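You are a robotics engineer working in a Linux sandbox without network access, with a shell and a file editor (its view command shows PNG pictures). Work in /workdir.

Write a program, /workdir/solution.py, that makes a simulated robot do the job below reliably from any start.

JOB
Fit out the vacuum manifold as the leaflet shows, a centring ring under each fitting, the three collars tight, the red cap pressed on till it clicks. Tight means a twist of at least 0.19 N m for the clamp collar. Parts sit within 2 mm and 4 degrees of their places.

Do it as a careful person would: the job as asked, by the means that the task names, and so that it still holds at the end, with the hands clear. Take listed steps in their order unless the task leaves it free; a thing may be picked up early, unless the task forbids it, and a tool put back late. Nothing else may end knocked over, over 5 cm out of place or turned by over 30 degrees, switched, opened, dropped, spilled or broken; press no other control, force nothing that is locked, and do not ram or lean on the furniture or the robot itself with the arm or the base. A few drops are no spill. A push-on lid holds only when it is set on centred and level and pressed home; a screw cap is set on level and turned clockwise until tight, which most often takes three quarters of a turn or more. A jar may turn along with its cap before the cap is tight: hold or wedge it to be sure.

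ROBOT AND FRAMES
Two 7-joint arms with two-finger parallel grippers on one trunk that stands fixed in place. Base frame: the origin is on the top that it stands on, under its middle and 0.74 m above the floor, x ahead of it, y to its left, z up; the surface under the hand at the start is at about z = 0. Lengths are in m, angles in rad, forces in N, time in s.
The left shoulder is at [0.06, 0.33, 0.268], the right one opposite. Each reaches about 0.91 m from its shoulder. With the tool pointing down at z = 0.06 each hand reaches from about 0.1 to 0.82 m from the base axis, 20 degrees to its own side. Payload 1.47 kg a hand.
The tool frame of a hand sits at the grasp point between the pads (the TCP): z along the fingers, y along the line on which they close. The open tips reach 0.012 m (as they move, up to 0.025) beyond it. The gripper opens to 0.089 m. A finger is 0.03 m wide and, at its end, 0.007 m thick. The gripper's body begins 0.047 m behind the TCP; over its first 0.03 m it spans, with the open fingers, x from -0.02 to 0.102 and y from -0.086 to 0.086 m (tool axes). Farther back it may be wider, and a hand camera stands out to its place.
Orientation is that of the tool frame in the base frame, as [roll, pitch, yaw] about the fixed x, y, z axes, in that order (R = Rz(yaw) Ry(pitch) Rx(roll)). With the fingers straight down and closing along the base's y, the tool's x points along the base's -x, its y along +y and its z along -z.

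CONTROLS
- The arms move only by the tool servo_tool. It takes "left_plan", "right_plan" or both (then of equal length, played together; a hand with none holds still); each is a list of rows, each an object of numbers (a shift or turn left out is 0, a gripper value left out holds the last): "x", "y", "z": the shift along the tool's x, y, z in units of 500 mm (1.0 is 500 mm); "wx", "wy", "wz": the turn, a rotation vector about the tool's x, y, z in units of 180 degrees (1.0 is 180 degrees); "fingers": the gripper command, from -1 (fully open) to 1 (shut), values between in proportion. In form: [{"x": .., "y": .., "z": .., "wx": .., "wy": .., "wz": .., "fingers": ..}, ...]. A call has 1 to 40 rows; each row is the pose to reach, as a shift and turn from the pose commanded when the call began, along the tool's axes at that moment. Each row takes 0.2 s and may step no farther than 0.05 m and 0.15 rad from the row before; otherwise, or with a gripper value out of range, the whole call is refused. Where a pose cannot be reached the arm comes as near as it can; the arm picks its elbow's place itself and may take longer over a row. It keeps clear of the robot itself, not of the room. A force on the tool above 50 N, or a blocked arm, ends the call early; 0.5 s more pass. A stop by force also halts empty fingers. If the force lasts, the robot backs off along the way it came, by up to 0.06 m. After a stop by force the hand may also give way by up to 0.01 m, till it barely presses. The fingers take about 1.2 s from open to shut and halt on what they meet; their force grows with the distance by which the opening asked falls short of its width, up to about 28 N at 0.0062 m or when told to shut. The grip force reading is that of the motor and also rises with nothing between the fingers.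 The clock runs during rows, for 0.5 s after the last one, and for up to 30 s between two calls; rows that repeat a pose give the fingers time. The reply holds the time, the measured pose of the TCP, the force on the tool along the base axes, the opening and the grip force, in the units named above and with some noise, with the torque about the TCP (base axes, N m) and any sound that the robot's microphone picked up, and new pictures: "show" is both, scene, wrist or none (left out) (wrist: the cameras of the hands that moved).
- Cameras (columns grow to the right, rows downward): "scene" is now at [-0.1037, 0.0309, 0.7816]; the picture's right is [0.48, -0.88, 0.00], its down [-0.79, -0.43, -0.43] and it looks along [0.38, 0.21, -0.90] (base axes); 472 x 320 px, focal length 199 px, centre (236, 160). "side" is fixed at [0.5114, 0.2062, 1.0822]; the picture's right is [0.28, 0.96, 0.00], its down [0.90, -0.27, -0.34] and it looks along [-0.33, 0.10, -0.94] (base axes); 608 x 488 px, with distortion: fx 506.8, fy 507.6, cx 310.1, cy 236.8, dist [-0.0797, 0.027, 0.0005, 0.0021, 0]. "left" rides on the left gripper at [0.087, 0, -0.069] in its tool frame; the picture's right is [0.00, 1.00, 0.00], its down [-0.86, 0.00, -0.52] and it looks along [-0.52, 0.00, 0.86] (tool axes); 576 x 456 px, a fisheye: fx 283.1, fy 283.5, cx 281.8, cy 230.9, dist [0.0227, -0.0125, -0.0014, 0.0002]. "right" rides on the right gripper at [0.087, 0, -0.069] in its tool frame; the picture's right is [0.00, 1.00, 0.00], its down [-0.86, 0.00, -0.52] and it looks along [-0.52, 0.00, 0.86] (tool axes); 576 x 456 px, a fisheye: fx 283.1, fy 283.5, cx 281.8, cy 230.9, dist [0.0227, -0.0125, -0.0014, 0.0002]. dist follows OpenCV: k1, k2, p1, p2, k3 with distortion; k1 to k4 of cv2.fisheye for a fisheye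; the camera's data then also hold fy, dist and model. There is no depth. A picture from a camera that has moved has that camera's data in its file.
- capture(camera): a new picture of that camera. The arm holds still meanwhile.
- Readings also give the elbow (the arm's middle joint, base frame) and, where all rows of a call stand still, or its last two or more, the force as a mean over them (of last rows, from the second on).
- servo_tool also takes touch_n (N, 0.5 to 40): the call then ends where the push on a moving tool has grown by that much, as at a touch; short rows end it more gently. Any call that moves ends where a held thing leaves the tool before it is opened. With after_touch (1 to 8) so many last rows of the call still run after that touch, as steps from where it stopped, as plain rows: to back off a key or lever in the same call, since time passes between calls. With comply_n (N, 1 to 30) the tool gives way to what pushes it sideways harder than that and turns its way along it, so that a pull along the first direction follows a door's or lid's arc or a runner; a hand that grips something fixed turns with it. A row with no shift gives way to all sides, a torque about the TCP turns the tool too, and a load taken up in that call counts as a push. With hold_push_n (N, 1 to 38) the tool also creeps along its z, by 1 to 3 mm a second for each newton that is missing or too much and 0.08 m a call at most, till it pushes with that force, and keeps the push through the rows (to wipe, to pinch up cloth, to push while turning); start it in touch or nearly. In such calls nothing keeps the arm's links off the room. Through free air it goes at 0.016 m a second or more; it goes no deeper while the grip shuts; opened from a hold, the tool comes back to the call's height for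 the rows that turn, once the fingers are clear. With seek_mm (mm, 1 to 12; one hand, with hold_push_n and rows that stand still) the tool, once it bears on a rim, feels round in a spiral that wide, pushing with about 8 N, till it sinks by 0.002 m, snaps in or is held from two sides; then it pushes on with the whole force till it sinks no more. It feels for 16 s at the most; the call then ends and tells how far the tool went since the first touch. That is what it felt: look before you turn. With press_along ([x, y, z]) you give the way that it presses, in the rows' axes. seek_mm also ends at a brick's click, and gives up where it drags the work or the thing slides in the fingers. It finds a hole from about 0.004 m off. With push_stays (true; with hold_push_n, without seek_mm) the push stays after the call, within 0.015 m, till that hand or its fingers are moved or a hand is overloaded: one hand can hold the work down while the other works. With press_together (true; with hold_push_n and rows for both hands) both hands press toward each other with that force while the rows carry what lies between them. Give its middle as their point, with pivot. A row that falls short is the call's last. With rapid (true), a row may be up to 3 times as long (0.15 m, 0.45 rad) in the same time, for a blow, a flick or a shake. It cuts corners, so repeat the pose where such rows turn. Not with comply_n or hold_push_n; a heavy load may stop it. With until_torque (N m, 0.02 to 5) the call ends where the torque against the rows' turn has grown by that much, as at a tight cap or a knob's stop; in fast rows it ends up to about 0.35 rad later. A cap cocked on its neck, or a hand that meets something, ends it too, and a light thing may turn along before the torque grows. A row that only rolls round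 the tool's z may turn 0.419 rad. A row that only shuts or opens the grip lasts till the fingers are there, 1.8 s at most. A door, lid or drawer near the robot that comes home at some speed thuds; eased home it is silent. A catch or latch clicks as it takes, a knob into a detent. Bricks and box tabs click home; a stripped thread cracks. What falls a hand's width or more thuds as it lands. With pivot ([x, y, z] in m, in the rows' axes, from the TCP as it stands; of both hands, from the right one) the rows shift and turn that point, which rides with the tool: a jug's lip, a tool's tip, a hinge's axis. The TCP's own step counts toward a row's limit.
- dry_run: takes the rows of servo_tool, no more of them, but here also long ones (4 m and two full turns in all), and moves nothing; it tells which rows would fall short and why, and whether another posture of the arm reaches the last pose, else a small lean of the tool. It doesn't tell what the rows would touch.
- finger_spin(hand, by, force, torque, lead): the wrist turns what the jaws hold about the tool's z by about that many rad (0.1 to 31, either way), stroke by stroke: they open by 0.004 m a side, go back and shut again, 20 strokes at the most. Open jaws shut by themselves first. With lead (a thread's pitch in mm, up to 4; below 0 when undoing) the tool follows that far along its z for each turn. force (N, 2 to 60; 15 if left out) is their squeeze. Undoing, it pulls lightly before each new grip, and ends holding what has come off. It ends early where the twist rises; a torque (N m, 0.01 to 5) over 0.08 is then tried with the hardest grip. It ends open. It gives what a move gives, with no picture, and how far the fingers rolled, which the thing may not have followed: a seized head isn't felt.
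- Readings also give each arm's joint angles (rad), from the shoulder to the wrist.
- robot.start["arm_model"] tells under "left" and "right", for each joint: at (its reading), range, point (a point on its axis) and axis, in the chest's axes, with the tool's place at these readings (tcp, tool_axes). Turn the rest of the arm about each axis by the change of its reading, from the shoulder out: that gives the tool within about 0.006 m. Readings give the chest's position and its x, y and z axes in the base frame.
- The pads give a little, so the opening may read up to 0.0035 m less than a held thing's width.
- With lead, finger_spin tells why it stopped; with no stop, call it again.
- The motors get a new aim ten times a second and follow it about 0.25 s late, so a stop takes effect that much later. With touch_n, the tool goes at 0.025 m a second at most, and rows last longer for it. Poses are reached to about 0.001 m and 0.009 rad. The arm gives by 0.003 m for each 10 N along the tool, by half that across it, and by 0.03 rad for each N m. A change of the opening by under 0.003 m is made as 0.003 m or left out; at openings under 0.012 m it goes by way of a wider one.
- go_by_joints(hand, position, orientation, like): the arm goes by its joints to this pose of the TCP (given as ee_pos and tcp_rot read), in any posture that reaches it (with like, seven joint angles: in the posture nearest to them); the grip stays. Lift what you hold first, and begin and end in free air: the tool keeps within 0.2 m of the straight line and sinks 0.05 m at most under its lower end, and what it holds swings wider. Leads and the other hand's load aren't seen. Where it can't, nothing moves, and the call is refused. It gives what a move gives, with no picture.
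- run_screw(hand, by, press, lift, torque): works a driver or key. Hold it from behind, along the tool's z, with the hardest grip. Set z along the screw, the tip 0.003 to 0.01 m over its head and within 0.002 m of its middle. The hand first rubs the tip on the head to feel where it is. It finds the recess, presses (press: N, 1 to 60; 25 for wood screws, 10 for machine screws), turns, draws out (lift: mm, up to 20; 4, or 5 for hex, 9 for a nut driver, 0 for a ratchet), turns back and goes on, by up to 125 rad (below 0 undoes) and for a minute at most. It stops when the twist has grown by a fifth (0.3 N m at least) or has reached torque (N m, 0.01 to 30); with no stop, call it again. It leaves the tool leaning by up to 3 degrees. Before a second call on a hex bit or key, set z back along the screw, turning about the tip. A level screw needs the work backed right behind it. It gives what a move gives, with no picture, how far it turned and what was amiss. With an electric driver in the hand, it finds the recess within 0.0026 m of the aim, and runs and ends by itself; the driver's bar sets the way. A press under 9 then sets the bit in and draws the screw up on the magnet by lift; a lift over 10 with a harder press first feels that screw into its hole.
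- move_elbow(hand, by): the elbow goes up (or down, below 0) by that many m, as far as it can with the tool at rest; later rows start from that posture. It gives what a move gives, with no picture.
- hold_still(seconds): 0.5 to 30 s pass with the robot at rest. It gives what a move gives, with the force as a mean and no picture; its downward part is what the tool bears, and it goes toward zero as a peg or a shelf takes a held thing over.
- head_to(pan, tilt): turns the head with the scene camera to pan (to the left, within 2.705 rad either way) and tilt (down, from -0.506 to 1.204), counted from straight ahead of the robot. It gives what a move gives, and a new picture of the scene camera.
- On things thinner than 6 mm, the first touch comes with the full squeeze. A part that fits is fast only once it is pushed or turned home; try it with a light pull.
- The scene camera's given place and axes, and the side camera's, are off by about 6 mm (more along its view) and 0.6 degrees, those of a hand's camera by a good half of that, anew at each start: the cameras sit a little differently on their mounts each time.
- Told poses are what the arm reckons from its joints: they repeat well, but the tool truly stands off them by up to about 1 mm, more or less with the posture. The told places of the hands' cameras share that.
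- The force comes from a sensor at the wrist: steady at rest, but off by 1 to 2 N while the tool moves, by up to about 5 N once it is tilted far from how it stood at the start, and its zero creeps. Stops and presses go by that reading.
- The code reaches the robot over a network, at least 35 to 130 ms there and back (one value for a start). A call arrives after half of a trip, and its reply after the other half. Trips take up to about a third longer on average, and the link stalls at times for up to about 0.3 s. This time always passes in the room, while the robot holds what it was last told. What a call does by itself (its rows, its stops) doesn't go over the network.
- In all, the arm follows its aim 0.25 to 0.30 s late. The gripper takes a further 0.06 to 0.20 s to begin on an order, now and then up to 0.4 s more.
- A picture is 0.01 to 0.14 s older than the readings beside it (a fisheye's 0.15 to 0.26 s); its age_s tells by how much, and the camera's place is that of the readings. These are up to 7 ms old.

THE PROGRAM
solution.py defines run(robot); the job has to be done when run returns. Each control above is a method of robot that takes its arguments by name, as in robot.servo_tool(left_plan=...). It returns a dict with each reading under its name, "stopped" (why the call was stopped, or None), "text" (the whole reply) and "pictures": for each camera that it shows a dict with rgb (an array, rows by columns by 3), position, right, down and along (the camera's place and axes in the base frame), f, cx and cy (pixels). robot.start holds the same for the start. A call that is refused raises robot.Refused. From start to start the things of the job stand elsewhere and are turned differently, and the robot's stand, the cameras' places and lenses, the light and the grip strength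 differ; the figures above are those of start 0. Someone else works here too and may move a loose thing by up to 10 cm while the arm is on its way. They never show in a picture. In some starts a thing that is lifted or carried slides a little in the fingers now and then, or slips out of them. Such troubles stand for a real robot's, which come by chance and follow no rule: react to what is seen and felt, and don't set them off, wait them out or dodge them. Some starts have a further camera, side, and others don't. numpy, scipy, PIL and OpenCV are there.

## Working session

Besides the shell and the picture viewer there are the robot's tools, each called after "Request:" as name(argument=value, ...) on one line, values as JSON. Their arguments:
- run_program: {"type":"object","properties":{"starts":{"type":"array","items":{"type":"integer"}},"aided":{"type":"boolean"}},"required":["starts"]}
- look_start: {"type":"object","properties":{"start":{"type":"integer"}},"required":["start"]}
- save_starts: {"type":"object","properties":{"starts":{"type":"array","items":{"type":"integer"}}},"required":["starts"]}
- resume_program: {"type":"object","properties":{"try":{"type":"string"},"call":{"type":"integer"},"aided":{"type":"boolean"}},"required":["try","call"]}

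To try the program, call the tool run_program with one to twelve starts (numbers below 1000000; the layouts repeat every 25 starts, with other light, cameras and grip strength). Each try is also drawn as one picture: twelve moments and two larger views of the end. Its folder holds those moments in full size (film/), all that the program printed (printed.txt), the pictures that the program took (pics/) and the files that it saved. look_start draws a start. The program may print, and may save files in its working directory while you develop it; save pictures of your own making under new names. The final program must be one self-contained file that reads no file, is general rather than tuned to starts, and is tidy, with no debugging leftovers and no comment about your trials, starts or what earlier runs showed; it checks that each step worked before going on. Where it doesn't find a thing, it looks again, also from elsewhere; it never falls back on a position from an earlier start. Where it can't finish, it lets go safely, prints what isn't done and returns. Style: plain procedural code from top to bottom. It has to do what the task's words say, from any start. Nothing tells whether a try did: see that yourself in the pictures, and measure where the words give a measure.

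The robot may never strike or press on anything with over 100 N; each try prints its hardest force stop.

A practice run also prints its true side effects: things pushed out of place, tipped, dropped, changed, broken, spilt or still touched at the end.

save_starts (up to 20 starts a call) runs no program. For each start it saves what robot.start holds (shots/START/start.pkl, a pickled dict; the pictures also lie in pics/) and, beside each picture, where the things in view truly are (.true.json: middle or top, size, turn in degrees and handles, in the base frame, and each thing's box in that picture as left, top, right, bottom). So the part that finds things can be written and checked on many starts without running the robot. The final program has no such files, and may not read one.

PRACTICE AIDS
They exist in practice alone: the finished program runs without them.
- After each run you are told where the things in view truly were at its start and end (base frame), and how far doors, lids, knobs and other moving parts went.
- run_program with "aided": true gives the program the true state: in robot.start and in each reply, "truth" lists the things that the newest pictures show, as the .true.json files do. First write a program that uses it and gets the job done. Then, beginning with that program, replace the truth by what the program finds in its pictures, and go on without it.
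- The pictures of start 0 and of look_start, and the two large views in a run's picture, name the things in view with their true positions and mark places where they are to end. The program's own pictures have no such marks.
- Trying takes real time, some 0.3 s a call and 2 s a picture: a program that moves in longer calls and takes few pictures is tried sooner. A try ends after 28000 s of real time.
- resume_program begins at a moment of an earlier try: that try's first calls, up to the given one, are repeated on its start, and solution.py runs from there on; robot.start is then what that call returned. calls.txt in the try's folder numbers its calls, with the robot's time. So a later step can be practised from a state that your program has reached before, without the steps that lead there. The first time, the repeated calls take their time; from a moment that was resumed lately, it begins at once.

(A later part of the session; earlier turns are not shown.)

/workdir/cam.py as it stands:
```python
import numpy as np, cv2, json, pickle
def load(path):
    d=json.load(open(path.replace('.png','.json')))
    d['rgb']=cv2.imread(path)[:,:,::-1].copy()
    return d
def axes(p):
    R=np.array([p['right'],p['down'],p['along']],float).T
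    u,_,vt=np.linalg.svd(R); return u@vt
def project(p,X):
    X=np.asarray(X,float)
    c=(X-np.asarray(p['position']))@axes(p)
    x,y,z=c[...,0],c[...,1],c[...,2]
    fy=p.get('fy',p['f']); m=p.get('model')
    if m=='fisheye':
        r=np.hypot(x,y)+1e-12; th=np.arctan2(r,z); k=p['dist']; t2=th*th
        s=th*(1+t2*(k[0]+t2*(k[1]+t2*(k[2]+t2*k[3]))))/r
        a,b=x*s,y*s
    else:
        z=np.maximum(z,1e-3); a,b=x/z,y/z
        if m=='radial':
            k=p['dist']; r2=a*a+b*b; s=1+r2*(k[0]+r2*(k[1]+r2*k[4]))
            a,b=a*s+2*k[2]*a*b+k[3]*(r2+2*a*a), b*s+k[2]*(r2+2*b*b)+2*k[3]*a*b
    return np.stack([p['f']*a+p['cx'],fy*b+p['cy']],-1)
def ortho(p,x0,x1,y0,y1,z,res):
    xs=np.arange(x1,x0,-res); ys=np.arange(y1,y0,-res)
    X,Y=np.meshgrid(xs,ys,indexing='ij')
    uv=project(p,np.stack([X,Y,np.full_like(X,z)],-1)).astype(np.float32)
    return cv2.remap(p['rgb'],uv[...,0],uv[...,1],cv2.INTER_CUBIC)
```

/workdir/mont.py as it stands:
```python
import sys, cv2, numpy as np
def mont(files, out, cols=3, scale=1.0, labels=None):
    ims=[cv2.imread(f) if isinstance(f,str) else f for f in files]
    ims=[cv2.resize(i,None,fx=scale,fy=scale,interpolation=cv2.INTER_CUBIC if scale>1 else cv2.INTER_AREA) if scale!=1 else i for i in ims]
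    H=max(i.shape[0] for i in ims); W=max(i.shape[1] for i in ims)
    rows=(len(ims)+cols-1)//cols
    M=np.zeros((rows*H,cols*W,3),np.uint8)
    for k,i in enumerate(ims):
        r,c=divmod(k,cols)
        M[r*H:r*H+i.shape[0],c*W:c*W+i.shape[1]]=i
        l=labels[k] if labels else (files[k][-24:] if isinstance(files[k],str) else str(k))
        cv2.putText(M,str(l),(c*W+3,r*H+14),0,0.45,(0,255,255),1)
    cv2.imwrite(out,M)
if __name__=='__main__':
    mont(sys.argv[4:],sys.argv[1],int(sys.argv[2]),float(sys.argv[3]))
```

```bash
cd /workdir; ls runs/003_start8 runs/003_start8/pics | tr '\n' ' '; grep -v '^left_\|^right_' runs/003_start8/printed.txt | cut -c1-220 | head -60; head -8 runs/003_start8/calls.txt | cut -c1-200; python3 mont.py v/a.png 3 1 $(ls runs/003_start8/pics/*right.png)
```

```text
runs/003_start8: calls.txt film film.png pics printed.txt solution.py  runs/003_start8/pics: 000_left.json 000_left.png 000_right.json 000_right.png 000_scene.json 000_scene.png 000_side.json 000_side.png 002_right.json 002_right.png 003_scene.json 003_scene.png 005_right.json 005_right.png 007_right.json 007_right.png 010_right.json 010_right.png 012_right.json 012_right.png 016_right.json 016_right.png 018_right.json 018_right.png 023_right.json 023_right.png 027_right.json 027_right.png 029_right.json 029_right.png 030_left.json 030_left.png 032_left.json 032_left.png 035_left.json 035_left.png 037_left.json 037_left.png 041_left.json 041_left.png 043_left.json 043_left.png 047_left.json 047_left.png 049_left.json 049_left.png 053_left.json 053_left.png 055_left.json 055_left.png 059_scene.json 059_scene.png 060_scene.json 060_scene.png 061_scene.json 061_scene.png 062_scene.json 062_scene.png /workdir/runs/003_start8
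move right [0.25 0.   0.3 ] err [ 0.0001 -0.0007 -0.0005] [-0.003 -0.003 -0.   ] F [-0.6, -0.1, 0.0] T [0.01, -0.07, 0.01] w 0.0888 0.0 None
taken
move right [0.26 0.16 0.22] err [0.     0.0005 0.0016] [0.002 0.003 0.005] F [-0.3, -0.1, -0.3] T [0.02, -0.04, 0.0] w 0.0888 0.0 None
move right [0.26 0.18 0.12] err [-0.0006 -0.0006 -0.0003] [-0.001 -0.001 -0.006] F [-0.4, -0.3, -0.2] T [0.06, -0.06, 0.0] w 0.0888 0.1 None
move right [0.26 0.16 0.22] err [ 0.0006  0.001  -0.0007] [ 0.003 -0.002  0.   ] F [-0.5, -0.1, 0.0] T [0.03, -0.07, 0.01] w 0.0888 0.1 None
move right [0.26 0.18 0.12] err [-0.0003  0.     -0.0004] [-0.001  0.001  0.001] F [-0.2, 0.1, 0.1] T [0.0, -0.03, 0.01] w 0.0888 0.1 None
move right [0.26 0.18 0.2 ] err [ 0.0002 -0.0005  0.0004] [ 0.005 -0.    -0.   ] F [-0.4, 0.0, -0.1] T [0.0, -0.05, 0.0] w 0.0888 0.0 None
move right [0.371 0.15  0.15 ] err [-0.0005  0.0007  0.0003] [-0.003  0.007  0.003] F [-0.9, 0.1, -0.1] T [0.0, -0.13, 0.0] w 0.0888 0.0 None
move right [0.371 0.15  0.06 ] err [ 0.0011 -0.0002  0.0001] [-0.004 -0.001  0.002] F [-0.4, -0.2, 0.1] T [0.03, -0.05, 0.0] w 0.0888 0.0 None
move right [0.371 0.15  0.16 ] err [-0.0004 -0.0008 -0.0002] [-0.001 -0.004 -0.005] F [-0.4, 0.0, -0.2] T [0.0, -0.05, 0.01] w 0.0888 0.1 None
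move right [0.262 0.04  0.16 ] err [ 0.0007  0.001  -0.0009] [-0. -0. -0.] F [-0.5, 0.0, -0.2] T [0.0, -0.07, 0.0] w 0.0888 0.0 None
move right [0.262 0.04  0.06 ] err [-0.0003 -0.0001  0.0004] [-0. -0. -0.] F [-0.6, 0.0, 0.2] T [0.01, -0.08, 0.0] w 0.0888 0.2 None
move right [0.262 0.04  0.2  ] err [-0.0004 -0.001   0.0011] [ 0.003 -0.002 -0.   ] F [-0.2, 0.2, -0.1] T [-0.02, -0.05, 0.0] w 0.0888 0.0 None
move right [ 0.25 -0.12  0.2 ] err [-0.0002 -0.0004 -0.0016] [0.001 0.007 0.008] F [-0.5, 0.0, 0.1] T [0.0, -0.07, 0.0] w 0.0888 0.0 None
move right [ 0.25 -0.25  0.3 ] err [-0.0002  0.0002  0.0013] [ 0.006 -0.007 -0.007] F [-0.7, -0.2, -0.1] T [0.03, -0.09, 0.0] w 0.0888 0.1 None
move left [0.436 0.391 0.16 ] err [-0.0001 -0.0001 -0.0006] [ 0.002  0.001 -0.001] F [0.0, -0.3, 0.0] T [0.05, 0.0, 0.0] w 0.0888 0.1 None
move left [0.436 0.391 0.06 ] err [-0.0002 -0.0005  0.0003] [-0.     0.001 -0.001] F [0.0, 0.0, 0.2] T [0.0, 0.0, 0.01] w 0.0888 0.0 None
move left [0.436 0.391 0.045] err [0.0012 0.     0.0008] [ 0.001 -0.002 -0.001] F [-0.8, -0.7, -1.6] T [0.06, -0.23, 0.05] w 0.0888 0.1 None
move left [0.436 0.391 0.16 ] err [ 0.      0.0007 -0.0002] [-0.  0. -0.] F [0.1, -0.1, 0.2] T [0.02, 0.02, -0.01] w 0.0888 0.0 None
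move left [0.5  0.56 0.16] err [-0.0016  0.0004 -0.0011] [-0.002  0.002 -0.   ] F [0.4, -0.4, -0.1] T [0.05, 0.06, 0.0] w 0.0888 0.0 None
move left [0.52 0.56 0.09] err [ 0.0002 -0.0002  0.0003] [-0.002  0.002 -0.002] F [0.3, -0.4, 0.0] T [0.06, 0.05, 0.0] w 0.0888 0.2 None
move left [0.5  0.56 0.16] err [-0.0001  0.0003  0.0007] [ 0.002 -0.005  0.002] F [0.1, 0.0, -0.3] T [0.01, 0.02, 0.0] w 0.0888 0.1 None
move left [0.478 0.22  0.16 ] err [ 0.0014 -0.0005 -0.0008] [-0.001 -0.002 -0.001] F [0.4, -0.4, -0.3] T [0.04, 0.07, 0.0] w 0.0888 0.0 None
move left [0.468 0.21  0.08 ] err [-0.0008  0.0003  0.0005] [-0.001  0.001  0.003] F [-0.1, -0.2, 0.2] T [0.02, 0.0, 0.0] w 0.0888 0.1 None
move left [0.478 0.22  0.2  ] err [ 0.0004 -0.0003  0.    ] [-0.004  0.     0.003] F [0.2, 0.0, -0.1] T [0.01, 0.03, 0.0] w 0.0888 0.0 None
move left [0.25  0.348 0.2  ] err [0.0008 0.0009 0.0013] [ 0.009  0.005 -0.002] F [0.6, 0.3, -0.3] T [-0.05, 0.1, 0.0] w 0.0888 0.1 None
move left [0.25  0.348 0.08 ] err [ 0.0007 -0.0007 -0.0004] [ 0.001 -0.    -0.001] F [0.0, -0.1, 0.0] T [0.02, 0.0, 0.0] w 0.0888 0.2 None
move left [0.3   0.348 0.2  ] err [-0.001   0.0008  0.    ] [-0.002 -0.004 -0.   ] F [-0.1, 0.1, -0.3] T [-0.02, -0.02, -0.01] w 0.0888 0.1 None
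move left [0.3 0.6 0.3] err [0.0004 0.     0.0001] [-0.004 -0.004 -0.002] F [0.6, -0.4, -0.6] T [0.05, 0.09, -0.01] w 0.0888 0.0 None
t: 65.6
chest position: [-0.0, 0.0001, 0.268]
chest axes: [[1.0, 0.0, 0.0], [0.0, 1.0, 0.0], [0.0, 0.0, 1.0]]
head pan, tilt: [1.499, 1.201]
{'stopped': None, 'text': "left hand would fall short: row 1 (row 1: the arm would meet the robot's body; short by 0.102 m and 0.0 rad; no clear posture reaches the last pose from here)", 'left hand would fall short': "r
1 2.1 s servo_tool
2 2.3 s capture
3 2.4 s capture
4 4.8 s servo_tool
5 5.0 s capture
6 6.4 s servo_tool
7 6.5 s capture
8 10.4 s servo_tool
```

View /workdir/v/a.png

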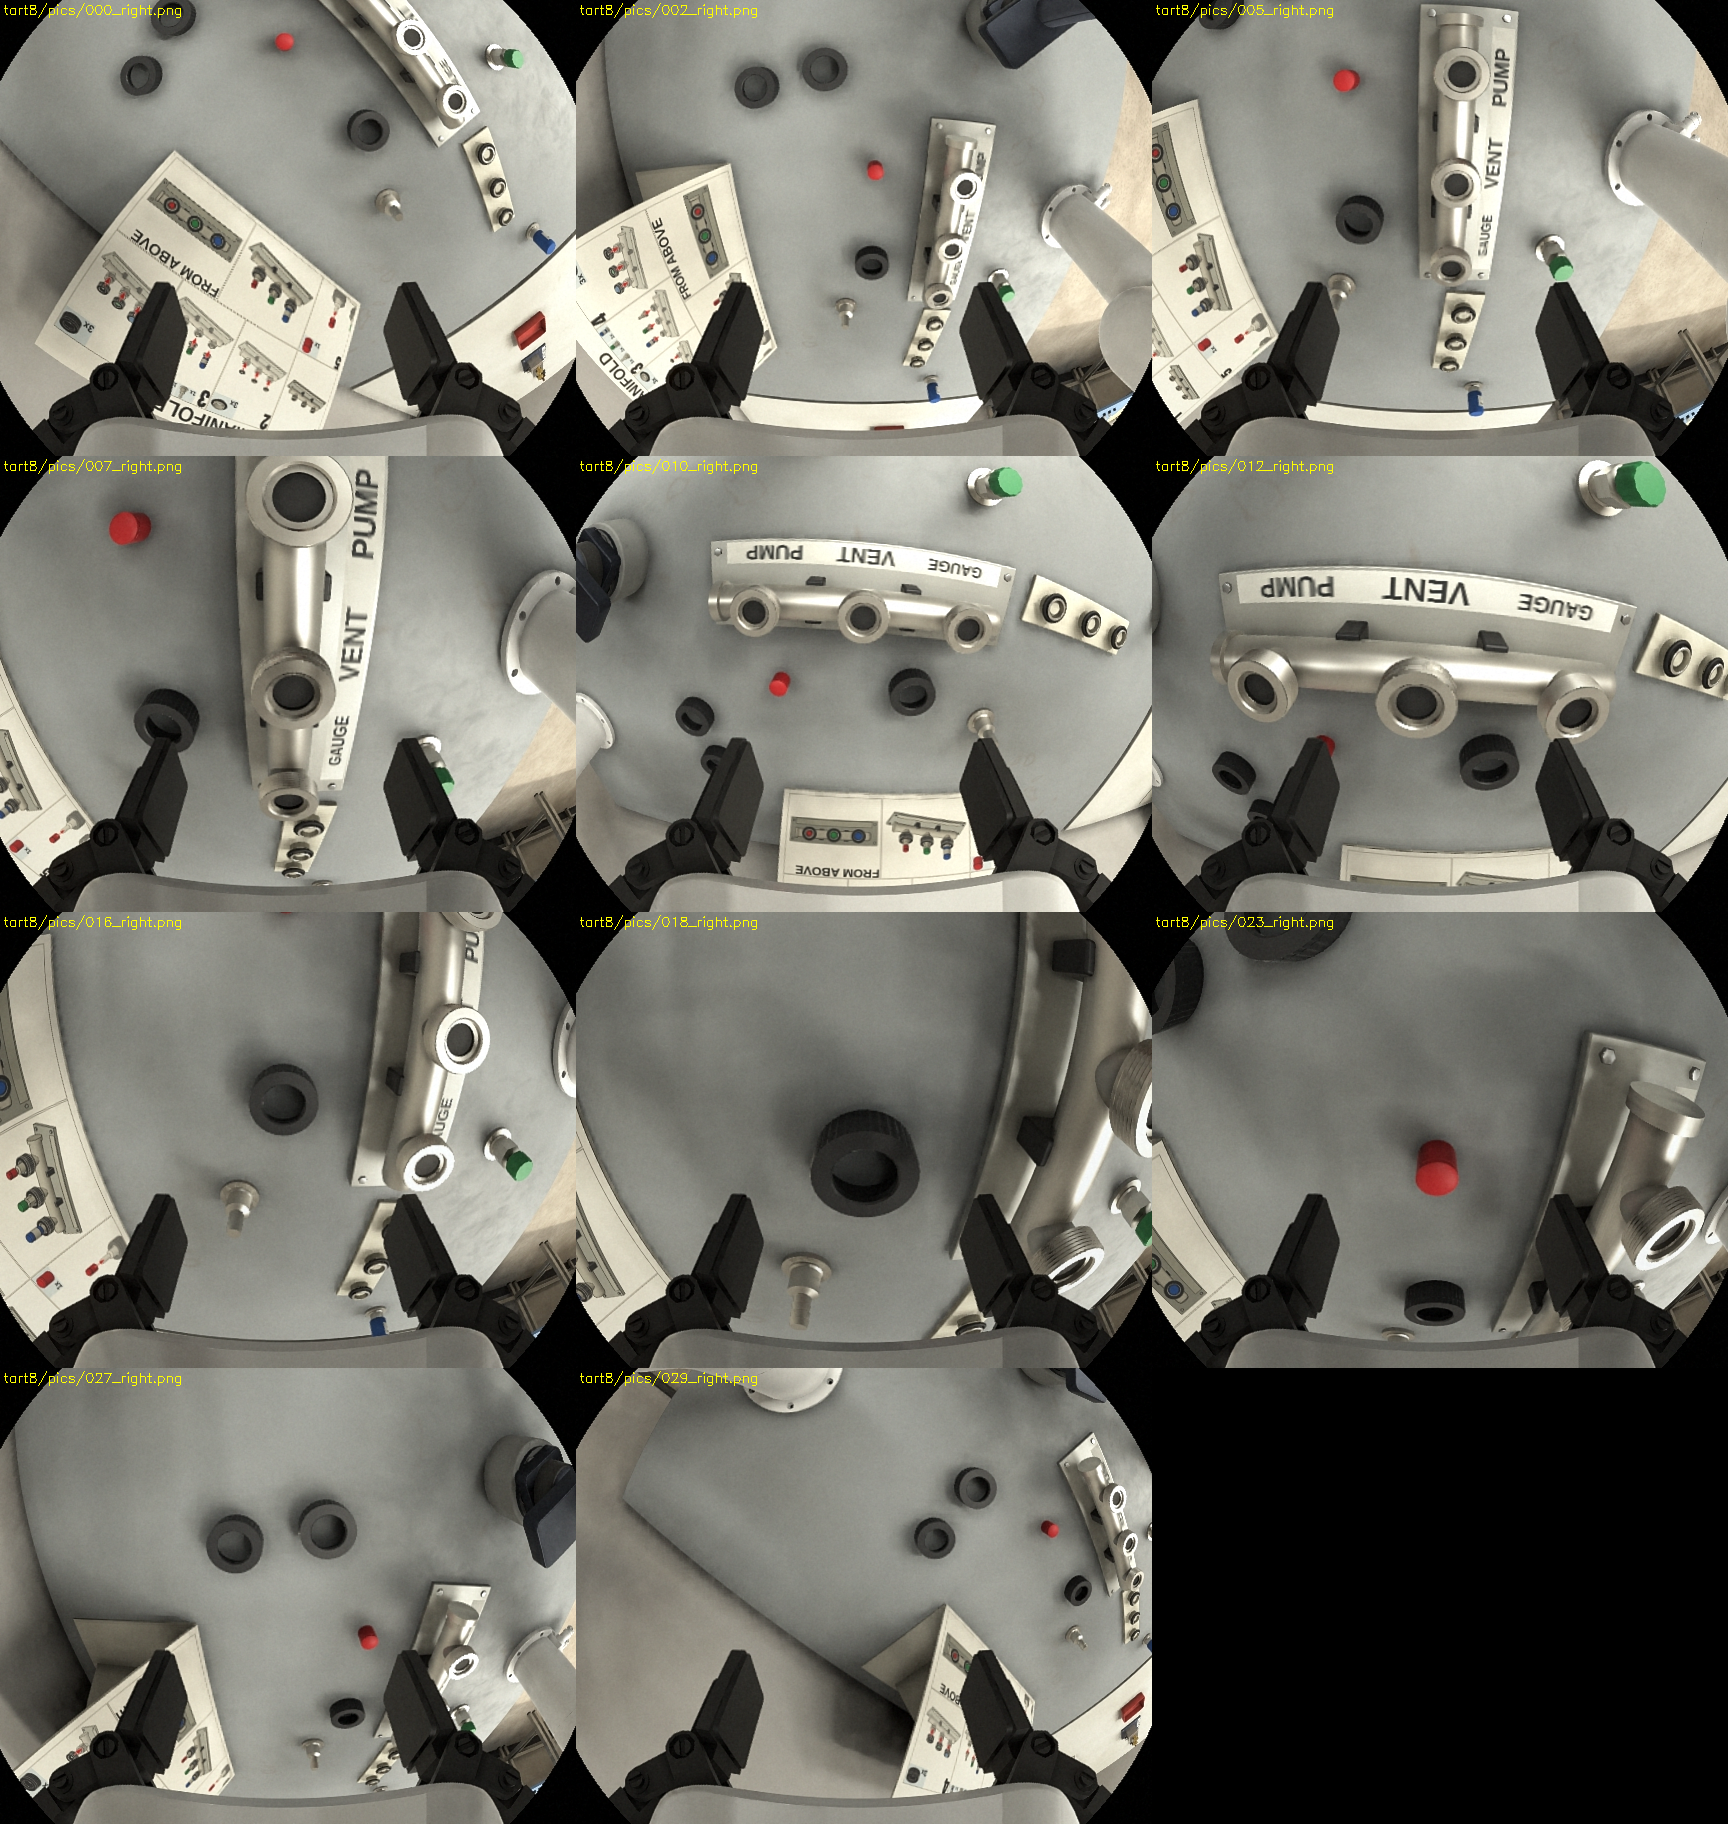

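```bash
cd /workdir; python3 mont.py v/a.png 3 1 $(ls runs/003_start8/pics/*left.png | tail -9);  python3 mont.py v/b.png 2 1.3 $(ls runs/003_start8/pics/*scene.png | tail -4)
```

```text
(no output)
```

View /workdir/v/a.png

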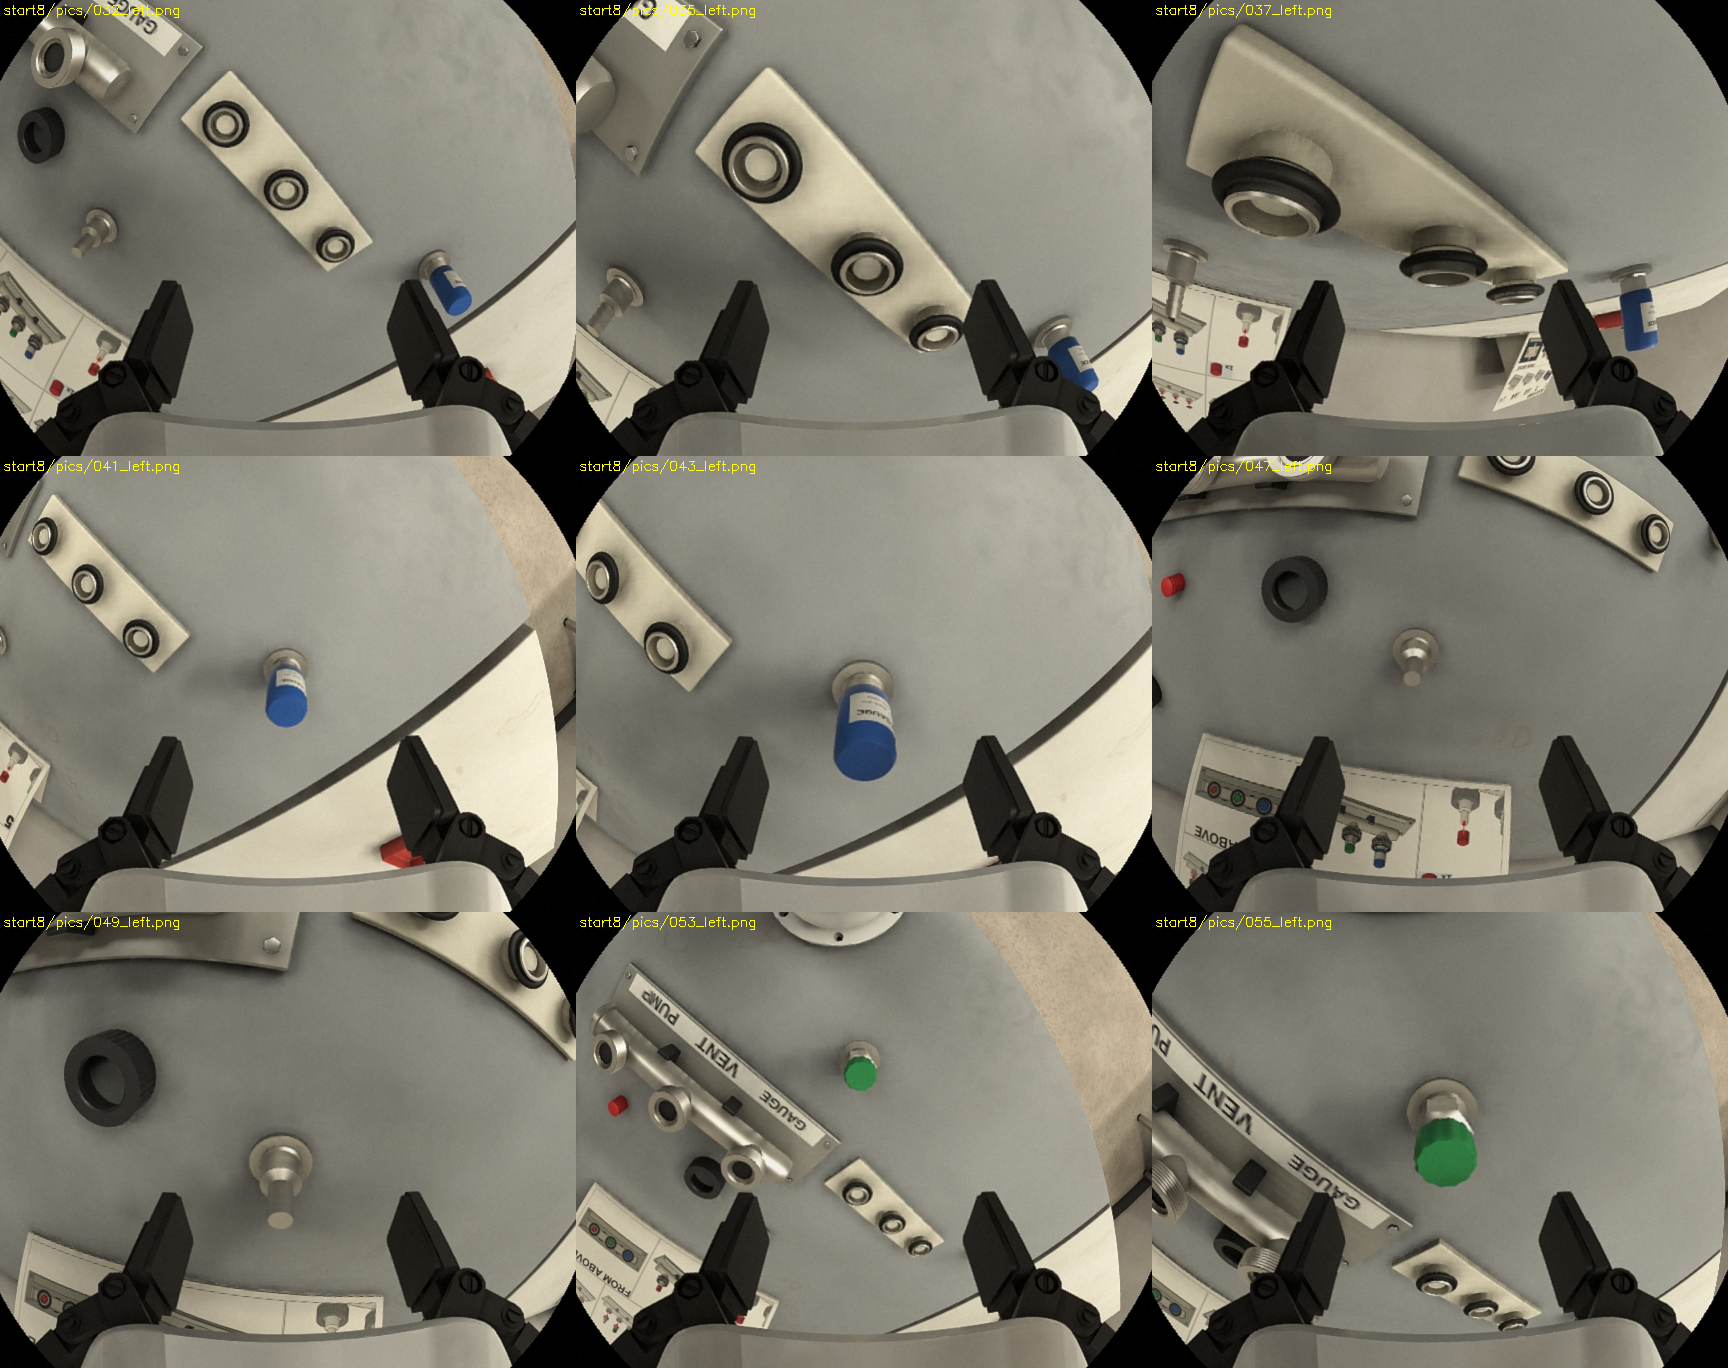

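View /workdir/v/b.png

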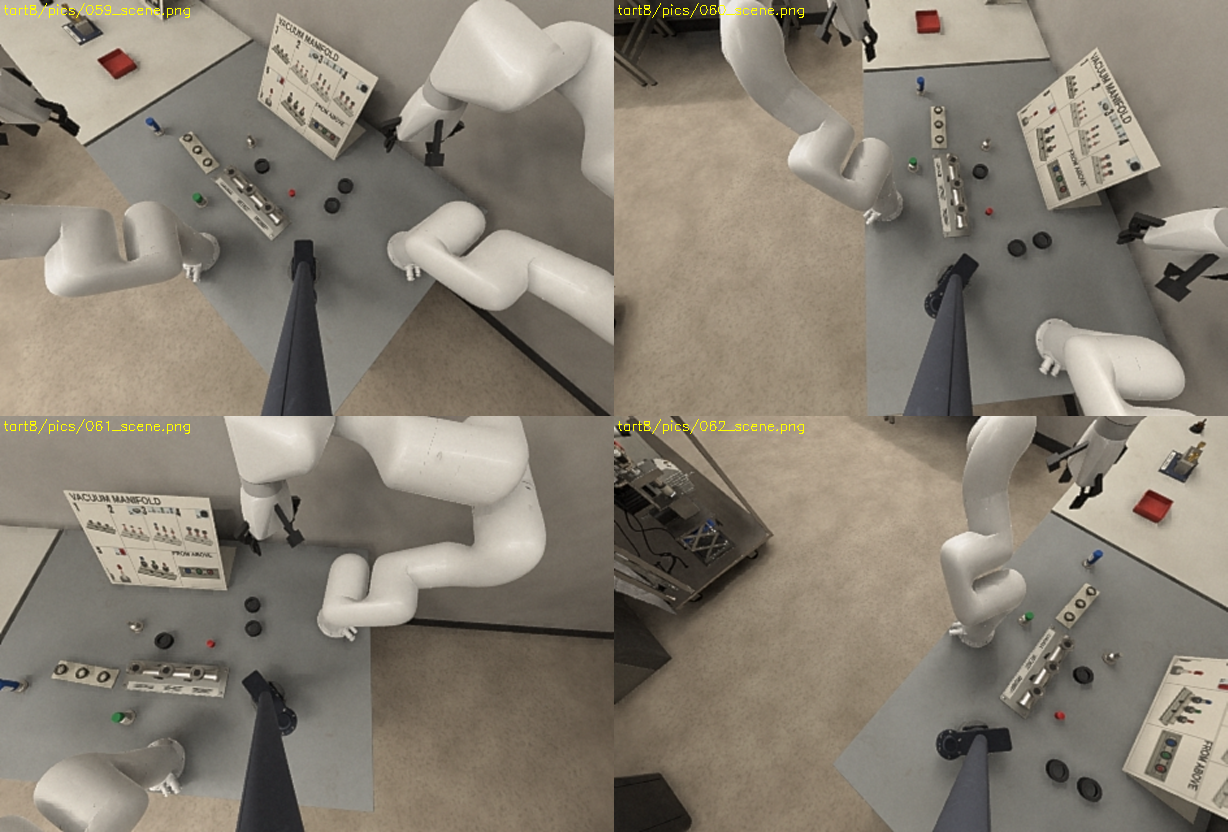

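```bash
cd /workdir; python3 -c "
import cv2
from mont import mont
D='runs/003_start8/pics/'
def c(n,x,y,s=70,k=3.2):
    i=cv2.imread(D+n+'.png'); i=cv2.copyMakeBorder(i,100,100,100,100,0); i=i[y-s+100:y+s+100,x-s+100:x+s+100]; return cv2.resize(i,(450,450),interpolation=cv2.INTER_CUBIC)
mont([c('007_right',298,45),c('012_right',263,245),c('023_right',510,310),c('018_right',289,250),c('037_left',125,185),c('035_left',186,160),c('043_left',288,265),c('049_left',281,270),c('055_left',293,220),c('037_left',488,305,50),c('018_right',228,380,50),c('037_left',35,285,50)],'v/a.png',4)
import pickle,os
for i in range(25):
    if i==17: continue
    s=pickle.load(open(f'shots/{i}/start.pkl','rb'))
    print(i,s['left_joint angles'],s['left_tcp_rot'][2],s['right_joint angles'],s['right_tcp_rot'][2], s['pictures']['left']['f'], s['pictures']['left']['rgb'].shape, s['pictures']['scene']['f'])
"
```

```text
0 [-1.531, -0.251, -0.016, 1.874, -0.003, 1.517, 1.595] 3.142 [0.738, 0.339, 0.089, 1.484, -0.031, 1.321, -2.311] 3.141 283.1 (456, 576, 3) 199.4
1 [0.733, 0.051, 0.11, 1.721, -0.005, 1.37, -2.297] -3.14 [-0.929, -0.422, 0.272, 2.155, 0.113, 1.395, 2.443] -3.141 283.1 (456, 576, 3) 237.2
2 [-0.831, -0.689, 0.368, 2.244, 0.23, 1.553, 2.597] 3.142 [0.412, 0.346, 0.309, 1.461, -0.105, 1.353, -2.416] -3.142 283.1 (456, 576, 3) 235.3
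3 [-1.522, -0.258, -0.024, 2.18, -0.007, 1.218, 1.597] 3.138 [0.59, 0.199, 0.143, 1.454, -0.03, 1.492, -2.409] 3.14 283.1 (456, 576, 3) 177.2
4 [-0.948, -0.37, 0.283, 1.965, 0.099, 1.532, 2.456] -3.14 [0.511, 0.175, 0.211, 1.703, -0.038, 1.267, -2.412] 3.142 283.1 (456, 576, 3) 230.5
5 [-1.049, -0.513, 0.459, 2.049, 0.218, 1.562, 2.496] -3.141 [0.565, 0.185, 0.166, 1.571, -0.031, 1.389, -2.407] 3.141 283.1 (456, 576, 3) 190.7
6 [-1.173, -0.394, 0.632, 2.175, 0.239, 1.3, 2.496] 3.14 [0.806, 0.148, 0.096, 1.48, -0.014, 1.515, -2.239] -3.141 283.1 (456, 576, 3) 202.3
7 [0.731, 0.07, 0.126, 1.766, -0.009, 1.307, -2.283] -3.142 [-1.012, -0.557, 0.496, 2.152, 0.255, 1.494, 2.539] -3.142 283.1 (456, 576, 3) 207.9
8 [-0.672, -0.342, 0.173, 2.155, 0.059, 1.325, 2.618] 3.141 [0.744, 0.054, 0.101, 1.752, -0.005, 1.337, -2.297] -3.14 283.1 (456, 576, 3) 186.4
9 [-0.857, -0.286, 0.452, 2.142, 0.131, 1.26, 2.681] -3.141 [0.579, 0.211, 0.171, 1.564, -0.037, 1.368, -2.386] -3.141 283.1 (456, 576, 3) 213.5
10 [0.771, 0.082, 0.094, 1.724, -0.007, 1.335, -2.274] 3.142 [-1.011, -0.391, 0.45, 2.183, 0.171, 1.318, 2.508] -3.142 283.1 (456, 576, 3) 185.9
11 [-0.763, -0.363, 0.223, 2.241, 0.084, 1.258, 2.56] 3.14 [0.819, 0.138, 0.086, 1.606, -0.012, 1.398, -2.238] -3.141 283.1 (456, 576, 3) 225.0
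12 [-0.82, -0.319, 0.173, 1.932, 0.054, 1.524, 2.484] 3.142 [0.791, 0.08, 0.07, 1.632, -0.005, 1.428, -2.279] 3.142 283.1 (456, 576, 3) 192.0
13 [-0.892, -0.728, 0.452, 2.206, 0.297, 1.611, 2.611] -3.14 [0.81, 0.108, 0.07, 1.749, -0.009, 1.286, -2.26] -3.141 283.1 (456, 576, 3) 221.2
14 [-1.208, -0.36, 0.648, 2.201, 0.225, 1.243, 2.473] 3.14 [0.51, 0.159, 0.206, 1.653, -0.033, 1.332, -2.423] -3.141 283.1 (456, 576, 3) 194.4
15 [-0.621, -0.368, 0.056, 2.005, 0.021, 1.504, 2.571] -3.142 [0.754, 0.075, 0.106, 1.752, -0.009, 1.314, -2.279] 3.141 283.1 (456, 576, 3) 242.0
16 [-1.511, -0.26, -0.033, 1.944, -0.009, 1.457, 1.599] -3.141 [0.817, 0.112, 0.066, 1.712, -0.007, 1.319, -2.257] -3.141 283.1 (456, 576, 3) 242.7
18 [-1.218, -0.346, 0.785, 2.155, 0.255, 1.246, 2.595] -3.142 [0.513, 0.188, 0.223, 1.672, -0.044, 1.286, -2.398] -3.141 283.1 (456, 576, 3) 190.0
19 [-1.543, -0.267, 0.248, 1.932, 0.065, 1.47, 1.831] -3.141 [0.798, 0.134, 0.098, 1.522, -0.012, 1.487, -2.246] 3.142 283.1 (456, 576, 3) 203.5
20 [-0.925, -0.351, 0.412, 2.121, 0.141, 1.347, 2.576] 3.142 [0.744, 0.061, 0.105, 1.644, -0.007, 1.436, -2.292] 3.142 283.1 (456, 576, 3) 199.7
21 [-1.518, -0.257, -0.026, 1.909, -0.009, 1.487, 1.597] 3.139 [0.578, 0.208, 0.169, 1.457, -0.035, 1.48, -2.398] -3.14 283.1 (456, 576, 3) 179.2
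22 [-0.808, -0.571, 0.44, 2.217, 0.236, 1.454, 2.684] -3.14 [0.88, -0.075, 0.082, 1.709, 0.005, 1.508, -2.18] -3.141 283.1 (456, 576, 3) 241.0
23 [-1.531, -0.264, -0.017, 1.976, -0.003, 1.429, 1.595] -3.142 [0.717, 0.312, 0.096, 1.496, -0.03, 1.335, -2.327] -3.142 283.1 (456, 576, 3) 188.4
24 [-0.946, -0.553, 0.311, 2.114, 0.162, 1.56, 2.461] 3.142 [0.78, 0.103, 0.101, 1.614, -0.01, 1.424, -2.262] -3.138 283.1 (456, 576, 3) 220.1
```

View /workdir/v/a.png

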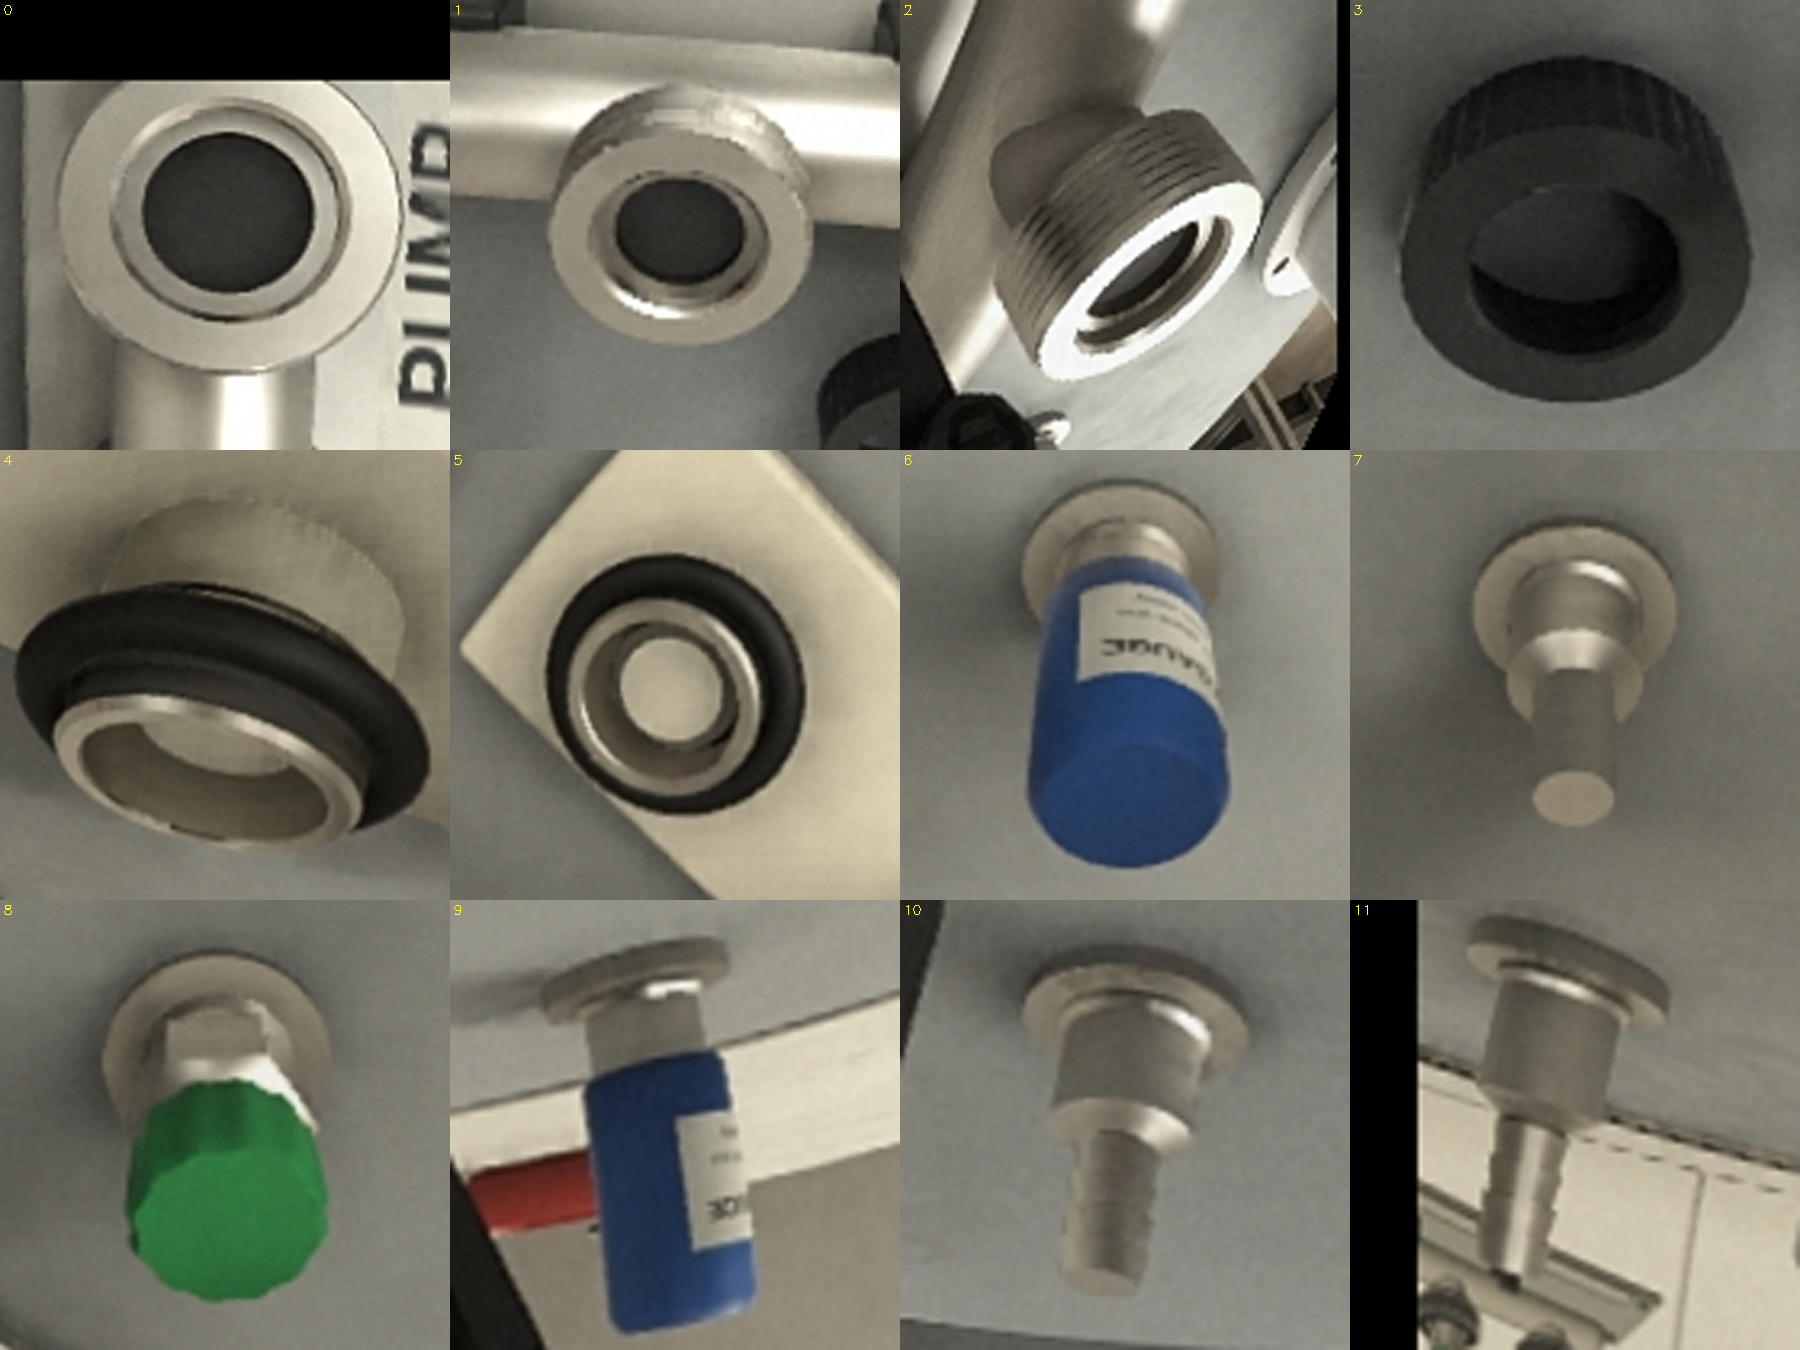

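```bash
cd /workdir; cat >> cam.py <<'E'
from scipy.spatial.transform import Rotation as Rot
from scipy.ndimage import map_coordinates, gaussian_filter
from scipy.optimize import least_squares
def rays(p,uv):
    uv=np.asarray(uv,float)
    a=(uv[...,0]-p['cx'])/p['f']; b=(uv[...,1]-p['cy'])/p.get('fy',p['f'])
    if p.get('model')=='fisheye':
        d=np.hypot(a,b)+1e-12; th=d.copy(); k=p['dist']
        for _ in range(6):
            t2=th*th; th=d/(1+t2*(k[0]+t2*(k[1]+t2*(k[2]+t2*k[3]))))
        c=np.stack([a/d*np.sin(th),b/d*np.sin(th),np.cos(th)],-1)
    else: c=np.stack([a,b,np.ones_like(a)],-1)
    return c@axes(p).T
def onplane(p,uv,z):
    d=rays(p,uv); o=np.asarray(p['position']); return o+d*((z-o[2])/d[...,2])[...,None]
def corrected(p,c):
    R=axes(p); q=dict(p); q['position']=np.asarray(p['position'])+R@c[:3]
    R2=R@Rot.from_rotvec(c[3:6]).as_matrix(); q['right'],q['down'],q['along']=R2.T
    return q
def circ(c,r,n=72):
    a=np.arange(n)*2*np.pi/n
    return np.array(c)+r*np.stack([np.cos(a),np.sin(a),0*a],-1)
def edges(p,g,c,r,sign,w=0.002,n=60,m=21,thr=2):
    a=np.arange(n)*2*np.pi/n; u=np.stack([np.cos(a),np.sin(a),0*a],-1)
    t=np.linspace(-w,w,m)
    uv=project(p,np.array(c)+u[:,None]*(r+t)[None,:,None])
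    v=map_coordinates(g,[uv[...,1],uv[...,0]],order=3,mode='nearest',prefilter=False)
    d=np.gradient(v,axis=1); d=d*sign if sign else abs(d)
    k=d[:,1:-1].argmax(1)+1; i=np.arange(n)
    y0,y1,y2=d[i,k-1],d[i,k],d[i,k+1]
    off=np.clip(0.5*(y0-y2)/(y0-2*y1+y2-1e-9),-1,1)
    P=project(p,np.array(c)+u*(r+t[k]+off*(t[1]-t[0]))[:,None])
    step=np.linalg.norm(uv[:,-1]-uv[:,0],axis=-1)/(m-1)
    H,W=g.shape
    ok=(y1/step>thr)&(y1>=y0)&(y1>=y2)&(P[:,0]>3)&(P[:,1]>3)&(P[:,0]<W-4)&(P[:,1]<H-4)
    return P[ok]
E
cat > m1.py <<'E'
from cam import *
from mont import mont
D='runs/003_start8/pics/'
pts={'005_right':[(310,74),(304,184),(297,268)],'007_right':[(298,41),(292,237),(289,346)],'010_right':[(177,155),(287,160),(392,172)],'012_right':[(108,232),(264,247),(424,257)],'002_right':[(389,188),(374,250),(362,297)]}
P={k:load(D+k+'.png') for k in pts}
def f(x):
    return np.concatenate([(project(corrected(P[k],x[9:]),x[:9].reshape(3,3))-np.array(v)).ravel() for k,v in pts.items()])
x=least_squares(f,np.r_[.2,.1,.06,.26,.18,.06,.3,.24,.06,np.zeros(6)]).x
print(x.round(4),abs(f(x)).max())
G={k:cv2.cvtColor(p['rgb'],cv2.COLOR_RGB2GRAY).astype(float) for k,p in P.items()}
x=np.r_[x,0.011]
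for it in range(3):
    E={(k,j):edges(corrected(P[k],x[9:15]),G[k],x[3*j:3*j+3],x[15],1,w=0.002 if it else 0.003) for k in P for j in range(3)}
    def f(x):
        o=[]
        for (k,j),e in E.items():
            q=corrected(P[k],x[9:15]);c=x[3*j:3*j+3]
            X=onplane(q,e,c[2]); o.append((np.linalg.norm(X-c,axis=1)-x[15])*283/np.linalg.norm(c-q['position']))
        return np.concatenate(o)
    x=least_squares(f,x,loss='soft_l1',f_scale=0.3,x_scale=0.001).x
    print(x.round(4),np.median(abs(f(x))))
C=x[:9].reshape(3,3);print(np.linalg.norm(np.diff(C,axis=0),axis=1))
np.save('cr8.npy',x[9:15]); np.save('ports8.npy',C)
for (k,j),e in E.items():
    q=corrected(P[k],x[9:15]);c=x[3*j:3*j+3];X=onplane(q,e,c[2])
    s=least_squares(lambda y:np.linalg.norm(X[:,:2]-y[:2],axis=1)-y[2],np.r_[c[:2],x[15]],loss='soft_l1',f_scale=2e-4,x_scale=1e-3).x
    print(k,j,len(e),((s-np.r_[c[:2],0])*1e3).round(2))
# top face
for r0,z0,sg in [(0.022,0.005,0),(0.0145,0.005,0)]:
  y=np.array([r0,z0])
  for it in range(3):
    E={(k,j):edges(corrected(P[k],x[9:15]),G[k],C[j]+[0,0,y[1]],y[0],sg,w=0.0015) for k in ['007_right','012_right','005_right','010_right'] for j in range(3)}
    def f(y):
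        return np.concatenate([np.linalg.norm(onplane(corrected(P[k],x[9:15]),e,C[j,2]+y[1])[:,:2]-C[j,:2],axis=1)-y[0] for (k,j),e in E.items()])
    y=least_squares(f,y,loss='cauchy',f_scale=0.0002,x_scale=0.001).x
  print(y.round(4),np.median(abs(f(y))))
E
python3 m1.py
```

```text
[ 0.1865  0.1112  0.0061  0.249   0.1748  0.0061  0.3112  0.2388  0.0064
 -0.0015 -0.0344  0.0563 -0.0155  0.0023 -0.0119] 1.309111193508386
[ 1.851e-01  1.112e-01  9.830e-02  2.487e-01  1.746e-01  9.830e-02
  3.122e-01  2.382e-01  9.820e-02 -1.400e-03  1.400e-02 -2.360e-02
 -8.700e-03 -9.000e-04 -2.000e-04  1.030e-02] 0.19514947842869607
[ 0.1851  0.1111  0.0933  0.2487  0.1746  0.0932  0.3122  0.2382  0.0931
 -0.0014  0.0113 -0.0193 -0.0089 -0.0009 -0.0009  0.0103] 0.19034737274101315
[ 0.1851  0.1111  0.0931  0.2487  0.1746  0.0931  0.3122  0.2382  0.0929
 -0.0014  0.0112 -0.0192 -0.0089 -0.0009 -0.0009  0.0103] 0.1924776834633288
[0.08992325 0.08991426]
005_right 0 60 [-1.000e-02  3.000e-02  1.031e+01]
005_right 1 60 [ 0.09  0.11 10.33]
005_right 2 59 [-0.02  0.07 10.52]
007_right 0 60 [-3.00e-02 -1.00e-02  1.04e+01]
007_right 1 56 [-0.08 -0.08 10.39]
007_right 2 52 [ 0.32  0.11 10.23]
010_right 0 60 [-0.22 -0.13 10.3 ]
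010_right 1 60 [-0.09  0.1  10.41]
010_right 2 58 [-1.00e-02  3.20e-01  1.04e+01]
012_right 0 60 [ 0.23  0.05 10.33]
012_right 1 60 [ 0.07 -0.03 10.32]
012_right 2 60 [-0.12 -0.15 10.3 ]
002_right 0 60 [-0.11  0.15  9.94]
002_right 1 60 [0.02 0.15 9.96]
002_right 2 60 [ 0.17  0.03 10.  ]
[0.0201 0.004 ] 0.0002965950728623448
[0.0142 0.0042] 0.00021918176567055532
```

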